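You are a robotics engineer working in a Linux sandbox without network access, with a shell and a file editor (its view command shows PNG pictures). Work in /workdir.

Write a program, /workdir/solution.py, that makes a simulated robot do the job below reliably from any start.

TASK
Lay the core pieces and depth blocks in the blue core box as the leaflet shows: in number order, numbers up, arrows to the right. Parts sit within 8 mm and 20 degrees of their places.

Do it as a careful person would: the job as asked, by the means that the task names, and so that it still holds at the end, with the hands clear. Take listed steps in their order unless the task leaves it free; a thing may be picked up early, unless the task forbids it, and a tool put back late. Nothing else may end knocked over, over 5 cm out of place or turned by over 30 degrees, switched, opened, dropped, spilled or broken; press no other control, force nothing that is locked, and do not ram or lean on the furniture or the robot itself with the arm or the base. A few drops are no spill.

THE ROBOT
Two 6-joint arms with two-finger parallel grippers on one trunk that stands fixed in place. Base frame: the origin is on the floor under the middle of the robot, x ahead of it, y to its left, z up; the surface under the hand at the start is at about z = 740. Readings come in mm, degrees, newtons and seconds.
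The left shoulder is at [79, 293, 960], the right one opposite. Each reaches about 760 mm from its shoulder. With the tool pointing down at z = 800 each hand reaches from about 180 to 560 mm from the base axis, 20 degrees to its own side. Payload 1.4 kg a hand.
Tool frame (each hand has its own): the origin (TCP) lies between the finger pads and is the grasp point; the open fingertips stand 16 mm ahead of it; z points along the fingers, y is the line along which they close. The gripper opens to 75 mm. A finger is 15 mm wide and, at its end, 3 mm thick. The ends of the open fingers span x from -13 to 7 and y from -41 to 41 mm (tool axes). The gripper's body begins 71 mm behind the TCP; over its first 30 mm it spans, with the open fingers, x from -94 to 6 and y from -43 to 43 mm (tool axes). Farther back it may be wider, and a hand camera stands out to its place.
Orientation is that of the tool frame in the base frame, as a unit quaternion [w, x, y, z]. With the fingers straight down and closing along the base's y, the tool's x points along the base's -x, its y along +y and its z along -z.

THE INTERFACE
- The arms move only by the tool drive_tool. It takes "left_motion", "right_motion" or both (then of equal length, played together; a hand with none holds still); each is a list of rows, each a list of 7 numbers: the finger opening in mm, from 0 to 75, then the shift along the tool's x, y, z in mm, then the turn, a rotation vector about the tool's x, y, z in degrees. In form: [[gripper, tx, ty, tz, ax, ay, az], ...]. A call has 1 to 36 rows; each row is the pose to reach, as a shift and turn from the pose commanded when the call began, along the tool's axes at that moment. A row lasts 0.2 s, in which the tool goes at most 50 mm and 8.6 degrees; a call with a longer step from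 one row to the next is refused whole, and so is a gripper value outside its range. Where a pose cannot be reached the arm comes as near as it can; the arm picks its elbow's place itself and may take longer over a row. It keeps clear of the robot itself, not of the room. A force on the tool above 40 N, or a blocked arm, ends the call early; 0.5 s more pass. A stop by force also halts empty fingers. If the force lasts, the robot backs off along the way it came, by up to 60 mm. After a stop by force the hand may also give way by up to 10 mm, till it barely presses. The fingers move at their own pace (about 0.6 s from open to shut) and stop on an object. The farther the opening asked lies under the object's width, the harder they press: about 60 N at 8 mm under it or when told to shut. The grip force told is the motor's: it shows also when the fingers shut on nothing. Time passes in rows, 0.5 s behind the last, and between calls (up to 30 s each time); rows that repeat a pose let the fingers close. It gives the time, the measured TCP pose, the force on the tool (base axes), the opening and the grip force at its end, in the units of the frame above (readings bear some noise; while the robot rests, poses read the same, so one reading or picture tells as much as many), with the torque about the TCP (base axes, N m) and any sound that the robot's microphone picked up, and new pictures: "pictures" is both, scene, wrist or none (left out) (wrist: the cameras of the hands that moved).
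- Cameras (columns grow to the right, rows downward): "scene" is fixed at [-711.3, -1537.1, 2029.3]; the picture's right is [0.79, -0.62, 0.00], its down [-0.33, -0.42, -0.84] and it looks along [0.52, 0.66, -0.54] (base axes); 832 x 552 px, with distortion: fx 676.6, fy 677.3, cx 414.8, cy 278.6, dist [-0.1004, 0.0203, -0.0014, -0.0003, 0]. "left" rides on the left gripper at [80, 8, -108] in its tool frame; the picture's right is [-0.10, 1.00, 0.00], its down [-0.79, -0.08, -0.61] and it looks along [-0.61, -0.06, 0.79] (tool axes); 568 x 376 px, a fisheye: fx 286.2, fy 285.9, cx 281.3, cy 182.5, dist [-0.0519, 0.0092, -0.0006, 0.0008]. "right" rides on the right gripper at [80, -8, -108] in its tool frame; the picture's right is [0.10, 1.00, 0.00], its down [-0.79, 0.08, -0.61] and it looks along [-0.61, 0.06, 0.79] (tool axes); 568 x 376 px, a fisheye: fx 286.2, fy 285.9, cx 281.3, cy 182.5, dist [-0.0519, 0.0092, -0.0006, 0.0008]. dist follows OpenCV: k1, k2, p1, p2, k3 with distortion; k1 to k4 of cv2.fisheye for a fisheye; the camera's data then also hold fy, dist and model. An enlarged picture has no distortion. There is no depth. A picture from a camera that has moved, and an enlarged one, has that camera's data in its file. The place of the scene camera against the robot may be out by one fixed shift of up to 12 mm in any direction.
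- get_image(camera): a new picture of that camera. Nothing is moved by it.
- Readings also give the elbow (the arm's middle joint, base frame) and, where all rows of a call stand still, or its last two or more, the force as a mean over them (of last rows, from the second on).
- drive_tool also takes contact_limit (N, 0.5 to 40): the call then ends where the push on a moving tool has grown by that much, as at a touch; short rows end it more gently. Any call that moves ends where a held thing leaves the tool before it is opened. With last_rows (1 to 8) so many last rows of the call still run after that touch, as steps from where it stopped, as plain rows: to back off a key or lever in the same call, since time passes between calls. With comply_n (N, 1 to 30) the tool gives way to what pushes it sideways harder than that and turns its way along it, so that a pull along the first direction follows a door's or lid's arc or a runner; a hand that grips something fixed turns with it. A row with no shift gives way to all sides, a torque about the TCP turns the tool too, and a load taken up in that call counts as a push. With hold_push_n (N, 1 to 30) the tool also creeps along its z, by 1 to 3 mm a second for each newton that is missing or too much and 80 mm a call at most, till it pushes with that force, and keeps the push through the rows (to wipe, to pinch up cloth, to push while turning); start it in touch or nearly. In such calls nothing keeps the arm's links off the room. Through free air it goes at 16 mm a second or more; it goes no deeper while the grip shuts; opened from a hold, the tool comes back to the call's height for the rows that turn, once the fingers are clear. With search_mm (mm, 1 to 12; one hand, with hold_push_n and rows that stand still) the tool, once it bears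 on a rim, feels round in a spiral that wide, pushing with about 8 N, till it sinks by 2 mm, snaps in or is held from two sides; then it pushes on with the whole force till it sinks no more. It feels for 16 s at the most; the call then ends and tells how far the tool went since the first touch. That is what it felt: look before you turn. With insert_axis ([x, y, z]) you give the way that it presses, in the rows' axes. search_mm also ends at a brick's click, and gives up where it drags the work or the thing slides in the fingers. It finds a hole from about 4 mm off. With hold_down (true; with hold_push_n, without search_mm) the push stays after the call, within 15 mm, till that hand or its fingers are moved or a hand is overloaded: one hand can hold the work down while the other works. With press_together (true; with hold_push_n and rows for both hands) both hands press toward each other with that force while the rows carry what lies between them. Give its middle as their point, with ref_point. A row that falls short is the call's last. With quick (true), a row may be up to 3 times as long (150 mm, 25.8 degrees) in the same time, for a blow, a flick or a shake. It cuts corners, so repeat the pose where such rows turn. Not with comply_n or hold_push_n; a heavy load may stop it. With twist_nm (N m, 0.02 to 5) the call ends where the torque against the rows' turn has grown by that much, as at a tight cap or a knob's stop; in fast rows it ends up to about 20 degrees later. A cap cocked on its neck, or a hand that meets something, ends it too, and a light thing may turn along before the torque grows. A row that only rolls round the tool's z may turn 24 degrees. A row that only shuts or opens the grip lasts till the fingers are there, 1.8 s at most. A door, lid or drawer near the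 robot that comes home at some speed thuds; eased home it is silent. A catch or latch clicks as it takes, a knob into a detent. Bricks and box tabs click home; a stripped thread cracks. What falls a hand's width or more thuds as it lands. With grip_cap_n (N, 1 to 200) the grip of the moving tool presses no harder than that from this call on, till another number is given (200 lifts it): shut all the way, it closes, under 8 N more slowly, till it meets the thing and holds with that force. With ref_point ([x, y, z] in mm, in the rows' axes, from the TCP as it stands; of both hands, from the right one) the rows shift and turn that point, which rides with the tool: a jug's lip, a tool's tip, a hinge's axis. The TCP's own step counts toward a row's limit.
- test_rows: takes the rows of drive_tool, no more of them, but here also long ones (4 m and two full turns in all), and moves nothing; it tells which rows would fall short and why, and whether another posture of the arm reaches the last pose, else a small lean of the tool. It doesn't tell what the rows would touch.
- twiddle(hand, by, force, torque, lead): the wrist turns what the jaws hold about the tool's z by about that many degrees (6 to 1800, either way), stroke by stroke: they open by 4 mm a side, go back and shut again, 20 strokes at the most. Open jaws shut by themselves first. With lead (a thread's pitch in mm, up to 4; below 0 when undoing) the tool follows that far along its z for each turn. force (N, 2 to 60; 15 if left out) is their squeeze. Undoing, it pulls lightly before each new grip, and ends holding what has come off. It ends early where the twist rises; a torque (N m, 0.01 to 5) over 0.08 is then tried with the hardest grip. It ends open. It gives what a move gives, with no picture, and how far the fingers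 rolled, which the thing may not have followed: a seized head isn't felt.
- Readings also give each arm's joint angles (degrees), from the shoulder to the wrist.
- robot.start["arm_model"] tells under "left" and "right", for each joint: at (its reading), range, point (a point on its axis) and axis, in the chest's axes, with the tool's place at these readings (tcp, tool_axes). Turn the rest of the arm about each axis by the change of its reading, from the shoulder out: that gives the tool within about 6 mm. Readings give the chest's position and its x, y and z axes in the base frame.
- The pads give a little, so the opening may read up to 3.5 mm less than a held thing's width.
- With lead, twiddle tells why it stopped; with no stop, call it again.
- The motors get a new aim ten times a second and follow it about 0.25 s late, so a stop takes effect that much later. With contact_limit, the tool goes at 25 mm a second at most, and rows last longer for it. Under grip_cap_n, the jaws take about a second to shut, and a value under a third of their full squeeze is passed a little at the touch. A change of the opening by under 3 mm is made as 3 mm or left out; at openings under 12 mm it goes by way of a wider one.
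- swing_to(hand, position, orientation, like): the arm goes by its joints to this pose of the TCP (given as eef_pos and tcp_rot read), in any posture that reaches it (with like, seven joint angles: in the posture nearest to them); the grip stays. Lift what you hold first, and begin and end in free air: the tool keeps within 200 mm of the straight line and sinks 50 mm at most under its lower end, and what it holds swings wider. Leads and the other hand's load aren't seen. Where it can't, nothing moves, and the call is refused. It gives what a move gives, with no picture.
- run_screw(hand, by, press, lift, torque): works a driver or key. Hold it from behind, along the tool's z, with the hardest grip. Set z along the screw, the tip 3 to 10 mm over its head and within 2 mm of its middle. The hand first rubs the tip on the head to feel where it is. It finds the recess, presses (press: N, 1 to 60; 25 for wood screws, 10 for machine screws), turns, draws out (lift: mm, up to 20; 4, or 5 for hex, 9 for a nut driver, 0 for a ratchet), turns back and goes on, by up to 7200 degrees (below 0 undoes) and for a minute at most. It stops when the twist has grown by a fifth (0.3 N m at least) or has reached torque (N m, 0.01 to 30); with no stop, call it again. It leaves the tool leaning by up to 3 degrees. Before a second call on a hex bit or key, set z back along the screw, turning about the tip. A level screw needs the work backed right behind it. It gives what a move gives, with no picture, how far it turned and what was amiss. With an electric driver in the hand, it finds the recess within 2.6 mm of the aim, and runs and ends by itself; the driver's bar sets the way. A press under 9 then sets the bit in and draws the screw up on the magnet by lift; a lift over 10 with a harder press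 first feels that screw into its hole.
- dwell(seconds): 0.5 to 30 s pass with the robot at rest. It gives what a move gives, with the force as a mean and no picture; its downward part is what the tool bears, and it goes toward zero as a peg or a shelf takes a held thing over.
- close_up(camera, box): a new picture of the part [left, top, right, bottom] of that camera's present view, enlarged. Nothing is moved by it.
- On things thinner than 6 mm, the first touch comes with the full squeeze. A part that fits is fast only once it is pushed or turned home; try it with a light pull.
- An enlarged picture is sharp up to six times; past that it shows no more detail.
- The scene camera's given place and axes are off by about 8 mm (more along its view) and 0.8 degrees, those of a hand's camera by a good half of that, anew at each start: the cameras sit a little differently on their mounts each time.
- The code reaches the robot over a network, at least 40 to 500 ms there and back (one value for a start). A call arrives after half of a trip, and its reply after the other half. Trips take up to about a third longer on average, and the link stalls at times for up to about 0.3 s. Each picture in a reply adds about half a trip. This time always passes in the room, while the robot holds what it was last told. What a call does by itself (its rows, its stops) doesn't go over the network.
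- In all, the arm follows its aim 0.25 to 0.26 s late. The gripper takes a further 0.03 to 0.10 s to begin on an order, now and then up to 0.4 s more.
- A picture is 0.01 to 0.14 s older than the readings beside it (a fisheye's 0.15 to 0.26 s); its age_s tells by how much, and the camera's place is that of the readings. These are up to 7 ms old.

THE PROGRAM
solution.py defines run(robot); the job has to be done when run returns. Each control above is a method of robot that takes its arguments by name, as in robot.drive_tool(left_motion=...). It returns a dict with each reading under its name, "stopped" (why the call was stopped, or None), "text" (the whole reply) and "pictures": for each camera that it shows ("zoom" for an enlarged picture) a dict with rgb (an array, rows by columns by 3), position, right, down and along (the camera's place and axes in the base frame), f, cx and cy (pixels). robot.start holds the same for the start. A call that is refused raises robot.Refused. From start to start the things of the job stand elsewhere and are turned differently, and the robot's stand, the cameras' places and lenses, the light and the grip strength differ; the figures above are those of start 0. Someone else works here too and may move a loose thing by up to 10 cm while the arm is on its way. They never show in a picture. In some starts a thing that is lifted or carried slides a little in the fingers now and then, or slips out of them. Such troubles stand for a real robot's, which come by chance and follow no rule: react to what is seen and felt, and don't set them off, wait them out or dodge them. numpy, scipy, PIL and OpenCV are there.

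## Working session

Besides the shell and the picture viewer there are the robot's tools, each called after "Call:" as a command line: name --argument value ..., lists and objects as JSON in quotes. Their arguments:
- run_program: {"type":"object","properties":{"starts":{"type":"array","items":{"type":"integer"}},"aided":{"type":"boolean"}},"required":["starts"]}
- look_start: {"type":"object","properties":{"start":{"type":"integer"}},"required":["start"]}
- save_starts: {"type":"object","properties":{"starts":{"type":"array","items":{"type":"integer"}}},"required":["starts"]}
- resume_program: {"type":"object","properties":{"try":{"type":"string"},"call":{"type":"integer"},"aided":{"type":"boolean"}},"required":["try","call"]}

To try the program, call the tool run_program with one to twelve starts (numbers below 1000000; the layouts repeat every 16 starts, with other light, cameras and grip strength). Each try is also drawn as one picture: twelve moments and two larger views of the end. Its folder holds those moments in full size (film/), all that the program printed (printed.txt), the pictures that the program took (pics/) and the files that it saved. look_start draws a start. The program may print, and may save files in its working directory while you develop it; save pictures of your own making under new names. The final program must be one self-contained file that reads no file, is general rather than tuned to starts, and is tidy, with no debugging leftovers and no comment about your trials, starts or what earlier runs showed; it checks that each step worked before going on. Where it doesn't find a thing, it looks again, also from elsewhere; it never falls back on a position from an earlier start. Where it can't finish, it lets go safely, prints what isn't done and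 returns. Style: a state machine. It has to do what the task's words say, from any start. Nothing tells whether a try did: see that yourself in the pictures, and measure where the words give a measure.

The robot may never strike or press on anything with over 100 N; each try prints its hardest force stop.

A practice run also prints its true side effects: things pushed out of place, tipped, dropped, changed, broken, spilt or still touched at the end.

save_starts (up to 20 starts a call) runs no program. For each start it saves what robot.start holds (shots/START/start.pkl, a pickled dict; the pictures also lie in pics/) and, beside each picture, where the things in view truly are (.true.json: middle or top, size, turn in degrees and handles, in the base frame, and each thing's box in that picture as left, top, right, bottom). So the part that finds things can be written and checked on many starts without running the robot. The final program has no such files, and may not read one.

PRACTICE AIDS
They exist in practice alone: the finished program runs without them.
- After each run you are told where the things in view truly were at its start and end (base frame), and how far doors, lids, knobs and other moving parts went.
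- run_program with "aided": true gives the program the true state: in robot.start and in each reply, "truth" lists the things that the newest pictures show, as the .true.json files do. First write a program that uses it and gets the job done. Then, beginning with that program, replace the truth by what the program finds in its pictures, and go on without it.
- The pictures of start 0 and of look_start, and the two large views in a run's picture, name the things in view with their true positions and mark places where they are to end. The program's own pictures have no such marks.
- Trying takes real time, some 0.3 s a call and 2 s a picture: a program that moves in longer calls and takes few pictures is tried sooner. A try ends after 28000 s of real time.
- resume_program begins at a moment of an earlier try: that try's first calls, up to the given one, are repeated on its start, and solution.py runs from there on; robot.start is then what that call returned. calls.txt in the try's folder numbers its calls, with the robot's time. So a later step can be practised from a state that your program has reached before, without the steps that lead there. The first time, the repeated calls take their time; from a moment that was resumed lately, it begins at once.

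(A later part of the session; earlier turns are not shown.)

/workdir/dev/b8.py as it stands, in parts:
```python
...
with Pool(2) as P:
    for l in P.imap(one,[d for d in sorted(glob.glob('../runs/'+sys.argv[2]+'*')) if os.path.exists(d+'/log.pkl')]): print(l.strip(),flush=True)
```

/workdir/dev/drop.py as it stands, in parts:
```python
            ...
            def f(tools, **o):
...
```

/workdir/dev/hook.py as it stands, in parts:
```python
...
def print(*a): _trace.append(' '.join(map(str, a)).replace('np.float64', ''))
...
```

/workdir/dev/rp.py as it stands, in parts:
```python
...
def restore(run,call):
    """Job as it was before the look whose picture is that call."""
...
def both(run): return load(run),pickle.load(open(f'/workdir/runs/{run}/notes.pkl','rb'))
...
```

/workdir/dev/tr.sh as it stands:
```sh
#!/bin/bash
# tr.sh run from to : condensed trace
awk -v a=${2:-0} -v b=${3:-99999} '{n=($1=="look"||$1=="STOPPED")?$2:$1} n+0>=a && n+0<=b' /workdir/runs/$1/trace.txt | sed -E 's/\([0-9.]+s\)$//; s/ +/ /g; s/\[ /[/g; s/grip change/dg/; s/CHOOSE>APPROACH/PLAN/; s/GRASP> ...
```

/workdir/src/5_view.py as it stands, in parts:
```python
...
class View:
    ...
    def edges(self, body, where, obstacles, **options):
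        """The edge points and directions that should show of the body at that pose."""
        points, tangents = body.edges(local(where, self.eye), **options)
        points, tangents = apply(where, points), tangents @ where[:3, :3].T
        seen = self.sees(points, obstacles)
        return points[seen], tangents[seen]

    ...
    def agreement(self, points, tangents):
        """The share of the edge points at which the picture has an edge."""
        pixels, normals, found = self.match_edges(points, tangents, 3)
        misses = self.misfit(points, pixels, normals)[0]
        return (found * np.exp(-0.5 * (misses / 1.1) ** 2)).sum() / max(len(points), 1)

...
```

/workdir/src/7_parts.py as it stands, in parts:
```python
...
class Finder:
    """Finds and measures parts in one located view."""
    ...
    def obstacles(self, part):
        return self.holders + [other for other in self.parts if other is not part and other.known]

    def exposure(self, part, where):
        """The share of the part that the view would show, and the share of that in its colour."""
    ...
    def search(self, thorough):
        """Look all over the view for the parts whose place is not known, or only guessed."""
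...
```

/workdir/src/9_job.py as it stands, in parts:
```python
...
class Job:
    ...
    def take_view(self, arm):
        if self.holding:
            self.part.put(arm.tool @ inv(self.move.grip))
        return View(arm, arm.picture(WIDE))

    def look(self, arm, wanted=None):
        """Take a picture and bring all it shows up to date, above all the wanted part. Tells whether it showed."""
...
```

Call:
run_program --starts '[33,39,45,51]'

```text
start 33: the program ran to its end; ended at 1763 s after 539 calls; force stops 0; side effects: none; picture: runs/022_start33/film.png
truly, at the start (base frame, mm): core box middle [391.0, -50.0, 770.0], turned -91.0 degrees; green depth block middle [306.0, 217.0, 766.0], turned -90.0 degrees; sandstone core piece middle [374.0, -342.0, 765.0], turned -90.0 degrees; sandstone core piece middle [442.0, 331.0, 765.0], turned 90.0 degrees; sandstone core piece middle [238.0, -454.0, 765.0], turned -90.0 degrees; mudstone core piece middle [238.0, 337.0, 765.0], turned -90.0 degrees; mudstone core piece middle [442.0, -448.0, 765.0], turned 90.0 degrees; mudstone core piece middle [374.0, 222.0, 765.0], turned -90.0 degrees; yellow depth block middle [306.0, -337.0, 766.0], turned -90.0 degrees; limestone core piece middle [306.0, 330.0, 765.0], turned -90.0 degrees; limestone core piece middle [374.0, -450.0, 765.0], turned -90.0 degrees; limestone core piece middle [238.0, 221.0, 765.0], turned 90.0 degrees; shale core piece middle [442.0, -333.0, 765.0], turned -90.0 degrees; orange depth block middle [374.0, 333.0, 766.0], turned -90.0 degrees; shale core piece middle [238.0, -332.0, 765.0], turned 90.0 degrees; shale core piece middle [442.0, 222.0, 765.0], turned -90.0 degrees
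truly, at the end (base frame, mm): core box middle [392.0, -50.0, 770.0], turned -90.0 degrees; green depth block middle [463.0, 102.0, 770.0], turned -90.0 degrees; sandstone core piece middle [461.0, 53.0, 769.0], turned -90.0 degrees; sandstone core piece middle [462.0, -18.0, 769.0], turned -90.0 degrees; sandstone core piece middle [464.0, -99.0, 769.0], turned -90.0 degrees; mudstone core piece middle [462.0, -168.0, 769.0], turned -90.0 degrees; mudstone core piece middle [398.0, 71.0, 769.0], turned -90.0 degrees; mudstone core piece middle [393.0, 6.0, 769.0], turned -91.0 degrees; yellow depth block middle [396.0, -39.0, 770.0], turned -91.0 degrees; limestone core piece middle [394.0, -104.0, 769.0], turned -90.0 degrees; limestone core piece middle [394.0, -176.0, 769.0], turned -90.0 degrees; limestone core piece middle [327.0, 76.0, 769.0], turned -90.0 degrees; shale core piece middle [329.0, 17.0, 769.0], turned -90.0 degrees; orange depth block middle [326.0, -31.0, 770.0], turned -90.0 degrees; shale core piece middle [328.0, -91.0, 769.0], turned -90.0 degrees; shale core piece middle [325.0, -155.0, 769.0], turned -90.0 degrees
home 16 along [1, 0, 0, -2, -4, -2, -1, -4, -3, -4, 0, -1, -3, -5, -2, -2] max [4.6 2.6 0.2 5.3 1.6 1. ] moves 43 failed looks 0 stops 1 searches 7 diverts 0 calls 540 ['The core piece 1 slipped out of the hand.', 'The core piece 3 slipped out of the hand.', 'The core piece 4 slipped out of the hand.', 'The core piece 5 slipped out of the hand.', 'The depth block 12.4 slipped out of the hand.', 'The core piece 8 slipped out of the hand.']

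start 39: the program ran to its end; ended at 1938 s after 598 calls; force stops 0; side effects: none; picture: runs/022_start39/film.png
truly, at the start (base frame, mm): core box middle [481.0, -3.0, 770.0], turned -89.0 degrees; green depth block middle [406.0, 267.0, 766.0], turned -90.0 degrees; sandstone core piece middle [474.0, -292.0, 765.0], turned -90.0 degrees; sandstone core piece middle [542.0, 381.0, 765.0], turned 90.0 degrees; sandstone core piece middle [338.0, -404.0, 765.0], turned -90.0 degrees; mudstone core piece middle [338.0, 387.0, 765.0], turned -90.0 degrees; mudstone core piece middle [542.0, -398.0, 765.0], turned 90.0 degrees; mudstone core piece middle [474.0, 272.0, 765.0], turned -90.0 degrees; yellow depth block middle [406.0, -341.0, 766.0], turned -180.0 degrees; limestone core piece middle [406.0, 380.0, 765.0], turned -90.0 degrees; limestone core piece middle [474.0, -400.0, 765.0], turned -90.0 degrees; limestone core piece middle [338.0, 271.0, 765.0], turned 90.0 degrees; shale core piece middle [542.0, -283.0, 765.0], turned -90.0 degrees; orange depth block middle [474.0, 383.0, 766.0], turned -90.0 degrees; shale core piece middle [338.0, -282.0, 765.0], turned 90.0 degrees; shale core piece middle [542.0, 272.0, 765.0], turned -90.0 degrees
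truly, at the end (base frame, mm): core box middle [486.0, -2.0, 770.0], turned -90.0 degrees; green depth block middle [556.0, 153.0, 770.0], turned -90.0 degrees; sandstone core piece middle [557.0, 105.0, 769.0], turned -90.0 degrees; sandstone core piece middle [554.0, 30.0, 769.0], turned -90.0 degrees; sandstone core piece middle [558.0, -51.0, 769.0], turned -90.0 degrees; mudstone core piece middle [557.0, -123.0, 769.0], turned -89.0 degrees; mudstone core piece middle [487.0, 116.0, 769.0], turned -90.0 degrees; mudstone core piece middle [488.0, 55.0, 769.0], turned -90.0 degrees; yellow depth block middle [489.0, 5.0, 770.0], turned -90.0 degrees; limestone core piece middle [490.0, -57.0, 769.0], turned -89.0 degrees; limestone core piece middle [489.0, -131.0, 769.0], turned -90.0 degrees; limestone core piece middle [420.0, 121.0, 769.0], turned -90.0 degrees; shale core piece middle [422.0, 63.0, 769.0], turned -90.0 degrees; orange depth block middle [420.0, 17.0, 770.0], turned -90.0 degrees; shale core piece middle [422.0, -45.0, 769.0], turned -90.0 degrees; shale core piece middle [421.0, -107.0, 769.0], turned -90.0 degrees
home 16 along [-2, -3, 1, -2, -2, 1, -2, 0, -1, -1, 1, -2, -4, -3, -3, -2] max [3.7 3.2 0.2 1.9 0.7 1. ] moves 45 failed looks 0 stops 1 searches 15 diverts 0 calls 599 ['The core piece 3 slipped out of the hand.', 'The core piece 4 slipped out of the hand.', 'The core piece 5 slipped out of the hand.', 'The core piece 6 slipped out of the hand.', 'The depth block 12.4 slipped out of the hand.', 'The depth block 12.7 slipped out of the hand.']

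start 45: the program ran to its end; ended at 3510 s after 867 calls; force stops 0; side effects: none; picture: runs/022_start45/film.png
truly, at the start (base frame, mm): core box middle [362.0, 4.0, 770.0], turned -90.0 degrees; green depth block middle [306.0, 267.0, 766.0], turned -90.0 degrees; sandstone core piece middle [374.0, -292.0, 765.0], turned -90.0 degrees; sandstone core piece middle [442.0, 381.0, 765.0], turned 90.0 degrees; sandstone core piece middle [238.0, -404.0, 765.0], turned -90.0 degrees; mudstone core piece middle [238.0, 387.0, 765.0], turned -90.0 degrees; mudstone core piece middle [442.0, -398.0, 765.0], turned 90.0 degrees; mudstone core piece middle [374.0, 272.0, 765.0], turned -90.0 degrees; yellow depth block middle [306.0, -287.0, 766.0], turned -90.0 degrees; limestone core piece middle [306.0, 380.0, 765.0], turned -90.0 degrees; limestone core piece middle [374.0, -400.0, 765.0], turned -90.0 degrees; limestone core piece middle [236.0, 243.0, 765.0], turned 90.0 degrees; shale core piece middle [442.0, -283.0, 765.0], turned -90.0 degrees; orange depth block middle [374.0, 383.0, 766.0], turned -90.0 degrees; shale core piece middle [238.0, -282.0, 765.0], turned 90.0 degrees; shale core piece middle [442.0, 272.0, 765.0], turned -90.0 degrees
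truly, at the end (base frame, mm): core box middle [362.0, 4.0, 770.0], turned -90.0 degrees; green depth block middle [433.0, 158.0, 770.0], turned -91.0 degrees; sandstone core piece middle [432.0, 110.0, 769.0], turned -91.0 degrees; sandstone core piece middle [431.0, 39.0, 769.0], turned -91.0 degrees; sandstone core piece middle [433.0, -43.0, 769.0], turned -91.0 degrees; mudstone core piece middle [431.0, -116.0, 769.0], turned -90.0 degrees; mudstone core piece middle [364.0, 122.0, 769.0], turned -91.0 degrees; mudstone core piece middle [363.0, 60.0, 769.0], turned -91.0 degrees; yellow depth block middle [366.0, 13.0, 770.0], turned -90.0 degrees; limestone core piece middle [362.0, -51.0, 769.0], turned -90.0 degrees; limestone core piece middle [363.0, -123.0, 769.0], turned -90.0 degrees; limestone core piece middle [294.0, 130.0, 769.0], turned -90.0 degrees; shale core piece middle [395.0, -196.0, 783.0], turned -90.0 degrees; orange depth block middle [296.0, 24.0, 770.0], turned -90.0 degrees; shale core piece middle [297.0, -39.0, 769.0], turned -90.0 degrees; shale core piece middle [295.0, -99.0, 769.0], turned -90.0 degrees
home 15 along [0, -2, -2, -3, -3, 1, 0, -1, -1, -2, 0, 99, -4, -2, -4, -3] max [99. 99. 99. 99. 99. 99.] moves 50 failed looks 0 stops 4 searches 20 diverts 0 calls 868 ['The depth block 12.0 slipped out of the hand.', 'The core piece 1 slipped out of the hand.', 'The core piece 4 slipped out of the hand.', 'The core piece 5 slipped out of the hand.', 'The core piece 6 slipped out of the hand.', 'The core piece 9 slipped out of the hand.']

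start 51: the program ran to its end; ended at 2080 s after 556 calls; force stops 0; side effects: none; picture: runs/022_start51/film.png
truly, at the start (base frame, mm): core box middle [381.0, 51.0, 770.0], turned -89.0 degrees; green depth block middle [306.0, 317.0, 766.0], turned -90.0 degrees; sandstone core piece middle [374.0, -242.0, 765.0], turned -90.0 degrees; sandstone core piece middle [442.0, 431.0, 765.0], turned 90.0 degrees; sandstone core piece middle [238.0, -354.0, 765.0], turned -90.0 degrees; mudstone core piece middle [238.0, 437.0, 765.0], turned -90.0 degrees; mudstone core piece middle [442.0, -348.0, 765.0], turned 90.0 degrees; mudstone core piece middle [374.0, 322.0, 765.0], turned -90.0 degrees; yellow depth block middle [306.0, -237.0, 766.0], turned -90.0 degrees; limestone core piece middle [306.0, 430.0, 765.0], turned -90.0 degrees; limestone core piece middle [374.0, -350.0, 765.0], turned -90.0 degrees; limestone core piece middle [238.0, 321.0, 765.0], turned 90.0 degrees; shale core piece middle [442.0, -233.0, 765.0], turned -90.0 degrees; orange depth block middle [374.0, 433.0, 766.0], turned -90.0 degrees; shale core piece middle [238.0, -232.0, 765.0], turned 90.0 degrees; shale core piece middle [442.0, 322.0, 765.0], turned -90.0 degrees
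truly, at the end (base frame, mm): core box middle [382.0, 51.0, 770.0], turned -89.0 degrees; green depth block middle [452.0, 205.0, 770.0], turned -90.0 degrees; sandstone core piece middle [453.0, 156.0, 769.0], turned -90.0 degrees; sandstone core piece middle [451.0, 85.0, 769.0], turned -90.0 degrees; sandstone core piece middle [454.0, 3.0, 769.0], turned -89.0 degrees; mudstone core piece middle [451.0, -67.0, 769.0], turned -90.0 degrees; mudstone core piece middle [384.0, 170.0, 769.0], turned -89.0 degrees; mudstone core piece middle [384.0, 107.0, 769.0], turned -90.0 degrees; yellow depth block middle [385.0, 62.0, 770.0], turned -90.0 degrees; limestone core piece middle [385.0, -3.0, 769.0], turned -89.0 degrees; limestone core piece middle [385.0, -74.0, 769.0], turned -89.0 degrees; limestone core piece middle [315.0, 176.0, 769.0], turned -90.0 degrees; shale core piece middle [317.0, 117.0, 769.0], turned -90.0 degrees; orange depth block middle [316.0, 71.0, 770.0], turned -89.0 degrees; shale core piece middle [316.0, 9.0, 769.0], turned -89.0 degrees; shale core piece middle [318.0, -53.0, 769.0], turned -89.0 degrees
home 16 along [0, -1, 0, -2, -4, 0, 0, -3, -2, -4, 0, -2, -4, -4, -4, -5] max [4.9 2.5 0.3 1.4 1.6 0.5] moves 41 failed looks 0 stops 4 searches 9 diverts 0 calls 557 ['The core piece 1 slipped out of the hand.', 'The core piece 4 slipped out of the hand.', 'The core piece 6 slipped out of the hand.', 'The core piece 11 slipped out of the hand.', 'The core piece 12 slipped out of the hand.', 'The depth block 12.9 slipped out of the hand.']
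```

```bash
cd /workdir; grep -n -E " 10:|piece 10|SURVEY|FINISH|not found" runs/022_start45/trace.txt | sed -E 's/\([0-9.]+s\)$//; s/ +/ /g; s/\[ /[/g; s/ t=[0-9]+//' | cut -c1-170 | head -40
```

```text
3: look 22 right [0.69] [-0. -0.1 0.1] 2.4s 1:[366.4 -288.2 765. ] y-90 r0 p-0; 3:[229.5 -403.7 765. ] y-90 r1 p-0; 5:[433.3 -404.7 765.1] y90 r0 p0; 12.4:[297.9 -287.6 7
5:24 SURVEY>CHOOSE 
56:98 SURVEY>CHOOSE 
219: look 375 right [0.9, 0.83] [0.3 -0.5 0.3] 0.3s 12.4:[298. -289.4 765.3] y-90 r-0 p-1; 10:[433.8 -290. 765. ] y-90 r-2 p0; 11:[229.9 -289.2 764.9] y90 r-0 p0
293:500 CHOOSE>APPROACH 10:[433.6 -290.7 765. ] y-90 r-2 p0 | right cost 0.1 HOME -> [293. 66. 769.] r0 tool z [0. 0.] -> [2. -0.] 
297:The core piece 10 slipped out of the hand.
311: look 541 right [0.83] [-0.7 -0.5 -0.1] 9.5s 10:[621. -174.7 775.4] y-84 r-122 p-41 LOOSE GUESS
313:541 CHOOSE>APPROACH 10:[621. -174.7 775.4] y-84 r-122 p-41 LOOSE GUESS | right cost 35.6 relay -> [439. -277. 766.] r-110 tool z [16. 23.] -> [29. -17.] 
314: look 544 right [0.77] [-0.4 -0.1 0.4] 10.0s NOT SEEN; 10:?
319: look 553 right [0.84] [-0.4 -0.4 -0.1] 4.0s 10:[628.7 -177. 767.7] y84 r59 p-19 LOOSE GUESS
321:553 CHOOSE>APPROACH 10:[628.7 -177. 767.7] y84 r59 p-19 LOOSE GUESS | right cost 19.0 relay -> [439. -276. 766.] r47 tool z [18. -9.] -> [30. 10.] 
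322: look 556 right [0.81] [-0.6 0.2 0.1] 1.2s 10:[627.2 -175.4 770.3] y74 r60 p-28 LOOSE GUESS
324:556 CHOOSE>APPROACH 10:[627.2 -175.4 770.3] y74 r60 p-28 LOOSE GUESS | right cost 21.4 relay -> [439. -276. 766.] r60 tool z [16. -11.] -> [19. 19.] 
325: look 558 right [0.83] [-0.3 -0.1 0.2] 1.0s 10:[626.9 -173.8 771.5] y70 r59 p-39 LOOSE GUESS
327:558 CHOOSE>APPROACH 10:[626.9 -173.8 771.5] y70 r59 p-39 LOOSE GUESS | right cost 24.0 relay -> [429. -368. 766.] r59 tool z [15. -4.] -> [-16. -36.] 
329: look 568 right [0.88] [-1.2 0.2 0.1] 9.4s NOT SEEN; 10:?
369:659 SEARCH>SURVEY 
374:680 SURVEY>CHOOSE 
413:772 SEARCH>SURVEY 
418:789 SURVEY>CHOOSE 
463:Not in place: core piece 10
464:867 FINISH>DONE 
```

```bash
cd /workdir; W=150 dev/tr.sh 022_start45 500 572 | head -40; echo; W=150 dev/tr.sh 022_start45 26 110 | head -60 | awk 'NR<12 || NR>44'; cd dev; python3 rp.py 022_start45 512 514 541 558 | cut -c1-100
```

```text
500 REL 9:[291.3 131.7 769. ] y-91 r1 p0 off [-0.4 -2.6 -0.3 1. -0.1 -0.1] 
500 PLAN 10:[433.6 -290.7 765. ] y-90 r-2 p0 | right cost 0.1 HOME -> [293. 66. 769.] r0  [0. 0.] -> [2. -0.] 
506 GRASP gap 41.6 dg [0.8 -0. 1.1 0.1 0.3 -0. ] F [1.6, 0.3, 0.2] 
507 HACKDROP row 15/37 at [379. -155. 859.]
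510 CARRY>CHOOSE 
 look 512 right [0.94, 0.78] [0.9 -0.2 0.1] 7.1s DOUBT 9; NOT SEEN
 look 514 right [0.93, 0.85] [0.2 0.5 -0.2] 17.7s NOT SEEN
 look 516 right [0.94, 0.84] [1. -0.1 -0.5] 9.0s NOT SEEN
 look 518 right [0.83, 0.92] [-0.6 1.4 -0.6] 15.0s NOT SEEN
 look 520 right [0.88, 0.87] [1.4 -0.5 0.3] 3.0s NOT SEEN
 look 522 right [0.83, 0.87] [0.8 0.9 -0.1] 10.1s NOT SEEN
 look 524 right [0.97, 0.92] [0.2 -0.8 -0. ] 0.4s NOT SEEN
 look 526 right [0.9, 0.88] [-0.5 1.1 0.1] 10.7s NOT SEEN
 look 529 right [0.9, 0.73] [-0.2 -0.4 -0.6] 9.0s NOT SEEN
 look 531 right [0.89, 0.93] [1.1 0.5 -0. ] 0.3s NOT SEEN
 look 534 left [0.87, 0.71, 0.83] [0.7 0.1 0. ] 13.4s NOT SEEN
 look 538 right [0.79] [-0.5 -0.2 0.1] 15.0s NOT SEEN
 look 541 right [0.83] [-0.7 -0.5 -0.1] 9.5s 10:[621. -174.7 775.4] y-84 r-122 p-41 LOOSE GUESS
541 SEARCH>CHOOSE 
541 PLAN 10:[621. -174.7 775.4] y-84 r-122 p-41 LOOSE GUESS | right cost 35.6 relay -> [439. -277. 766.] r-110  [16. 23.] -> [29. -17.] 
 look 544 right [0.77] [-0.4 -0.1 0.4] 10.0s NOT SEEN; 10:?
544 APPROACH>CHOOSE 
 look 546 right [0.78] [-0.9 -0.1 -0. ] 11.7s NOT SEEN
 look 548 right [] [0. 0. 0.] 16.8s NOT SEEN
 look 550 right [0.79] [-0.8 -0. 0. ] 16.4s NOT SEEN
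 look 553 right [0.84] [-0.4 -0.4 -0.1] 4.0s 10:[628.7 -177. 767.7] y84 r59 p-19 LOOSE GUESS
553 SEARCH>CHOOSE 
553 PLAN 10:[628.7 -177. 767.7] y84 r59 p-19 LOOSE GUESS | right cost 19.0 relay -> [439. -276. 766.] r47  [18. -9.] -> [30. 10.] 
 look 556 right [0.81] [-0.6 0.2 0.1] 1.2s 10:[627.2 -175.4 770.3] y74 r60 p-28 LOOSE GUESS
556 APPROACH>CHOOSE 
556 PLAN 10:[627.2 -175.4 770.3] y74 r60 p-28 LOOSE GUESS | right cost 21.4 relay -> [439. -276. 766.] r60  [16. -11.] -> [19. 19.] 
 look 558 right [0.83] [-0.3 -0.1 0.2] 1.0s 10:[626.9 -173.8 771.5] y70 r59 p-39 LOOSE GUESS
558 APPROACH>CHOOSE 
558 PLAN 10:[626.9 -173.8 771.5] y70 r59 p-39 LOOSE GUESS | right cost 24.0 relay -> [429. -368. 766.] r59  [15. -4.] -> [-16. -36.] 
 look 568 right [0.88] [-1.2 0.2 0.1] 9.4s NOT SEEN; 10:?
568 GRASP>CHOOSE gap 56.3 dg [-0. -0. 0. -0. -0. 0.] F [-5.1, -0.9, -0.3] 
 look 570 right [0.79] [-0.7 -0.1 0. ] 16.8s NOT SEEN
 look 572 right [] [0. 0. 0.] 16.9s NOT SEEN

31 GRASP gap 41.2 dg [-0.2 0. -0.5 0. 0. -0. ] F [0.7, 0.6, -0.7] 
32 HACKDROP row 16/25 at [404. 176. 857.]
35 CARRY>CHOOSE 
 look 37 left [0.77, 0.95] [-0.9 0. -0.2] 2.2s NOT SEEN
 look 39 left [0.96, 0.8] [-0.4 0.9 -0.7] 3.1s NOT SEEN
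 look 41 left [0.96, 0.73] [-0.5 -0.2 0.4] 2.6s 12.0:[374.8 213.5 771.3] y-78 r-98 p78 LOOSE GUESS
41 SEARCH>CHOOSE 
 look 43 left [0.83, 0.89] [-0.1 0.7 0.3] 0.7s 12.0:[373.7 215.6 770.1] y57 r129 p85 LOOSE GUESS
43 SEARCH>CHOOSE 
 look 45 left [0.82, 0.89] [0.1 0.4 0.2] 0.8s 12.0:[373.7 216.2 776.3] y41 r145 p82 LOOSE GUESS
45 SEARCH>CHOOSE 
512 False doubt ['9'] 7.9s 2:[426.2  33.6 769.3] y-91 r-1 p0; 4:[ 424.6 -123.4  769.4] y-90 r-1 p-0;
514 False doubt [] 19.0s 2:[426.1  33.2 769.4] y-91 r-0 p-0; 3:[426.7 -46.6 769.3] y-91 r-0 p-0; 4:[
541 True doubt [] 10.0s 10:[ 621.  -174.7  775.4] y-84 r-122 p-41 LOOSE GUESS
558 True doubt [] 1.0s 10:[ 626.9 -173.8  771.5] y70 r59 p-39 LOOSE GUESS
```

View /tmp/m.png

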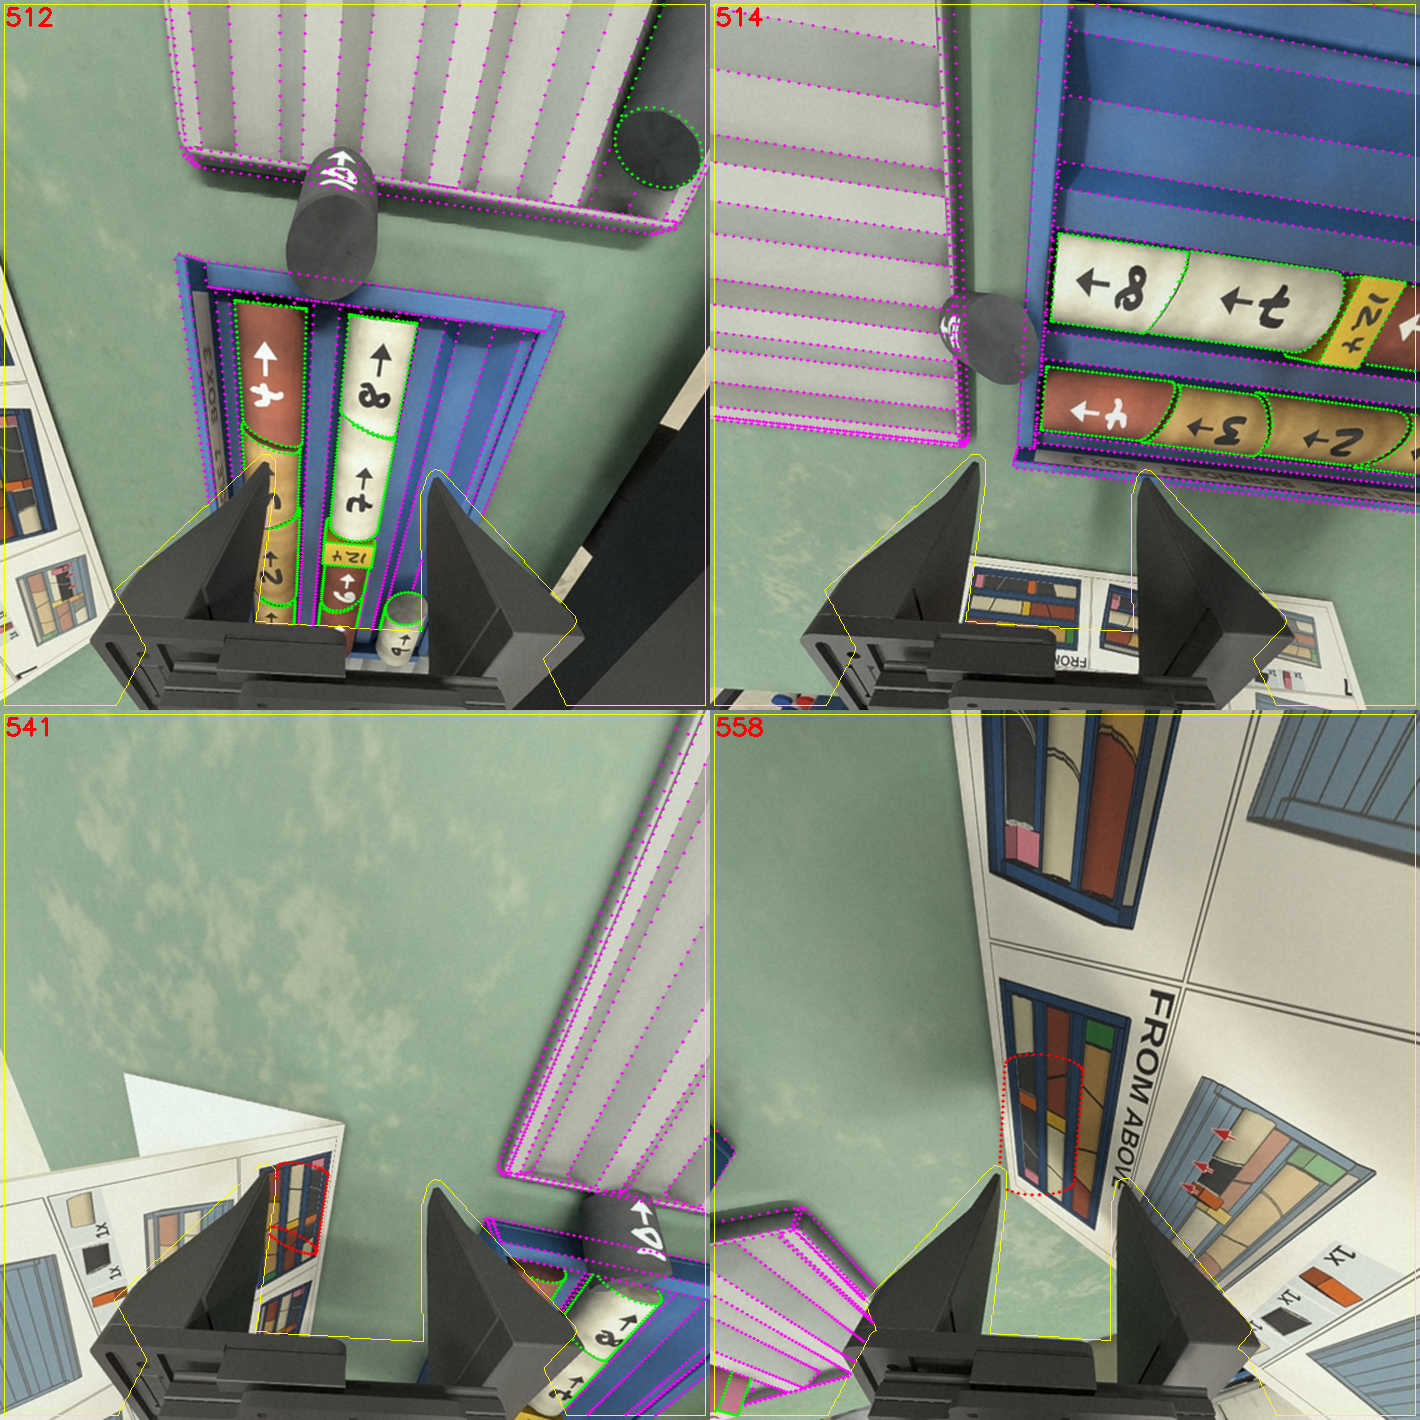

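```bash
cd /workdir; W=170 dev/tr.sh 022_start45 66 150 | grep -v "SEARCH>CHOOSE" | head -32; cd dev; cat > b11.py <<'E'
from rp import *
import re,os
from multiprocessing import Pool
def one(d):
    name=os.path.basename(d);run=both(name);out=[]
    cs=[int(l.split()[1]) for l in open(d+'/trace.txt') if l.startswith('   look') and re.search('LOOSE GUESS',l)]
    if name=='022_start45': cs=[c for c in cs if c<47 or c>100]
    for c in cs[:14]:
        job,arm,w=restore(run,c)
        if job.holding: continue
        v=job.take_view(arm);job.take_view=lambda a:v;job.look(arm,w);f=Finder(v,job.site.found,job.parts)
        for p in job.parts:
            if p.sighted_in is v and p.holder is None and p.guessed:
                sh,co=f.exposure(p,p.pose);ag=v.agreement(*v.edges(p,p.pose,f.obstacles(p)))
                out.append('%d/%s:%.2f,%.2f,%.2f'%(c,p.mark,sh,co,ag))
    return name+' '+' '.join(out)
with Pool(2) as P:
    for l in P.imap(one,[d for d in sorted(glob.glob('../runs/019*')+glob.glob('../runs/02[12]*')) if os.path.exists(d+'/log.pkl')]): print(l.strip(),flush=True)
E
OMP_NUM_THREADS=1 python3 b11.py
```

```text
66 GRASP>CHOOSE gap 30.0 dg [0. 0. 0. 0. -0. -0.] F [-0.1, -0.9, -0.5] 
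66 PLAN 12.0:[376.4 220. 777.5] y-82 r-81 p20 LOOSE GUESS | left cost 31.1 relay -> [361. 130. 769.] r0  [-28. -20.] -> [44. -0.] 
 look 71 left [0.95, 0.9] [0.4 0.3 -1.2] 1.2s 12.0:[374.7 222.9 771.9] y-83 r-2 p7 LOOSE
71 GRASP>CHOOSE gap 30.0 dg [0. -0. -0. -0. 0. 0.] F [4.2, -0.4, -0.9] 
71 PLAN 12.0:[374.7 222.9 771.9] y-83 r-2 p7 LOOSE | left cost 0.1 HOME -> [429. 156. 769.] r0  [-2. -0.] -> [0. 7.] 
 look 73 left [0.88, 0.94] [-0.1 0.3 0.4] 0.8s DOUBT 6; 12.0:[376.2 217.9 774.6] y-82 r0 p22 LOOSE
73 APPROACH>CHOOSE 
 look 86 left [0.9] [-0. -0. 0.1] 0.4s 2:[440.8 381.2 765. ] y90 r0 p-0; 12.7:[373.9 381.6 765.2] y-90 r3 p-0
98 SURVEY>CHOOSE 
98 PLAN 12.0:[376.2 217.9 774.6] y-82 r0 p22 LOOSE | left cost 0.5 HOME -> [428. 158. 769.] r0  [3. -16.] -> [0. 6.] 
 look 101 left [0.87, 0.91] [-0. 1. 0.7] 0.7s 12.0:[373.5 215. 776.4] y-81 r-4 p33 LOOSE
101 APPROACH>CHOOSE 
101 PLAN 12.0:[373.5 215. 776.4] y-81 r-4 p33 LOOSE | left cost 1.2 HOME -> [427. 158. 769.] r0  [-0. -23.] -> [0. 9.] 
106 GRASP gap 41.2 dg [0.5 0. 0.6 -0.1 0.3 -0. ] F [1.0, 0.2, 0.3] 
108 CARRY gap 41.2 dg [1.6 0.2 -1.1 0.3 -2.8 0.2] berth [7.8 7.8] 
111 LOWER miss [0.2 0.5 0.3 0.3 -0.1 -0.2] F [2.1, -3.4, 3.8] 
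114 REL 12.0:[427.2 156. 769.5] y-91 r-0 p0 off [-0.2 -0.8 0.2 -0.4 -0.3 -0.6] 
114 PLAN 1:[366.4 -289. 765. ] y-90 r0 p-0 | right cost 3.9 relay -> [290. -84. 769.] r0  [0. 0.] -> [-0. -0.] 
120 GRASP gap 41.6 dg [-0.5 0. 0.5 0.1 0. 0. ] F [0.1, -1.2, 0.8] 
121 HACKDROP row 7/26 at [357. -260. 858.]
124 CARRY>CHOOSE 
 look 126 right [0.79, 0.96] [0. -0.4 0. ] 0.5s 1:[365.1 -287.3 765. ] y-90 r0 p-0
126 PLAN 1:[365.1 -287.3 765. ] y-90 r0 p-0 | right cost 3.9 relay -> [290. -84. 769.] r0  [0. 0.] -> [-0. -0.] 
132 GRASP gap 41.6 dg [0.6 0. 0.1 0.3 -0. 0. ] F [2.0, 0.8, -0.1] 
 look 134 right ASTRAY[0.95] [-0.2 -0.2 0.2] 0.8s 
134 CARRY gap 41.6 dg [1.1 -0.1 0.8 -1. -0.3 0. ] berth [0. 0.] 
136 LOWER miss [0.1 0.3 -0. 0.1 -0.2 -0.1] F [-0.5, 1.3, -0.7] 
139 REL 1:[288.3 -84.8 769.3] y-90 r1 p0 off [0.5 -1.9 -0. 0.7 -0. 0.2] 
139 PLAN 1:[288.3 -84.8 769.3] y-90 r1 p0 | left cost 0.4 HOME -> [428. 114. 769.] r0  [4. -0.] -> [3. 0.] 
144 GRASP gap 41.6 dg [-0.2 -0. 0.3 -0.2 -0. 0. ] F [0.5, -0.3, 2.2] 
146 CARRY gap 41.6 dg [0. 0.2 0.6 0.6 -0.4 0. ] berth [9. 9.] 
148 LOWER miss [-0.3 0.3 0.8 -0.1 -0.2 -0.1] F [-2.3, 0.2, 0.6] 
019_start33
019_start39 227/6:1.00,0.78,0.78 461/12.7:0.90,1.00,0.92 600/12.9:1.00,0.96,0.75
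019_start44 186/5:0.90,0.80,0.69 385/9:0.87,0.83,0.92
021_start50
021_start52 80/2:1.00,0.88,0.97
021_start53
021_start56
021_start57
021_start59
022_start33
022_start39 316/12.4:1.00,1.00,0.85 322/12.4:1.00,1.00,0.75 448/12.7:0.78,0.98,0.73 497/11:1.00,0.96,0.96
022_start45 41/12.0:1.00,0.97,0.82 43/12.0:1.00,0.97,0.71 45/12.0:1.00,0.98,0.80 541/10:0.99,0.46,0.73 553/10:0.87,0.48,0.80 556/10:0.97,0.34,0.70 558/10:0.98,0.31,0.68
022_start51 358/11:0.97,0.96,0.73 391/11:1.00,0.96,0.76 395/11:0.94,0.84,0.71 403/11:1.00,0.97,0.79
```

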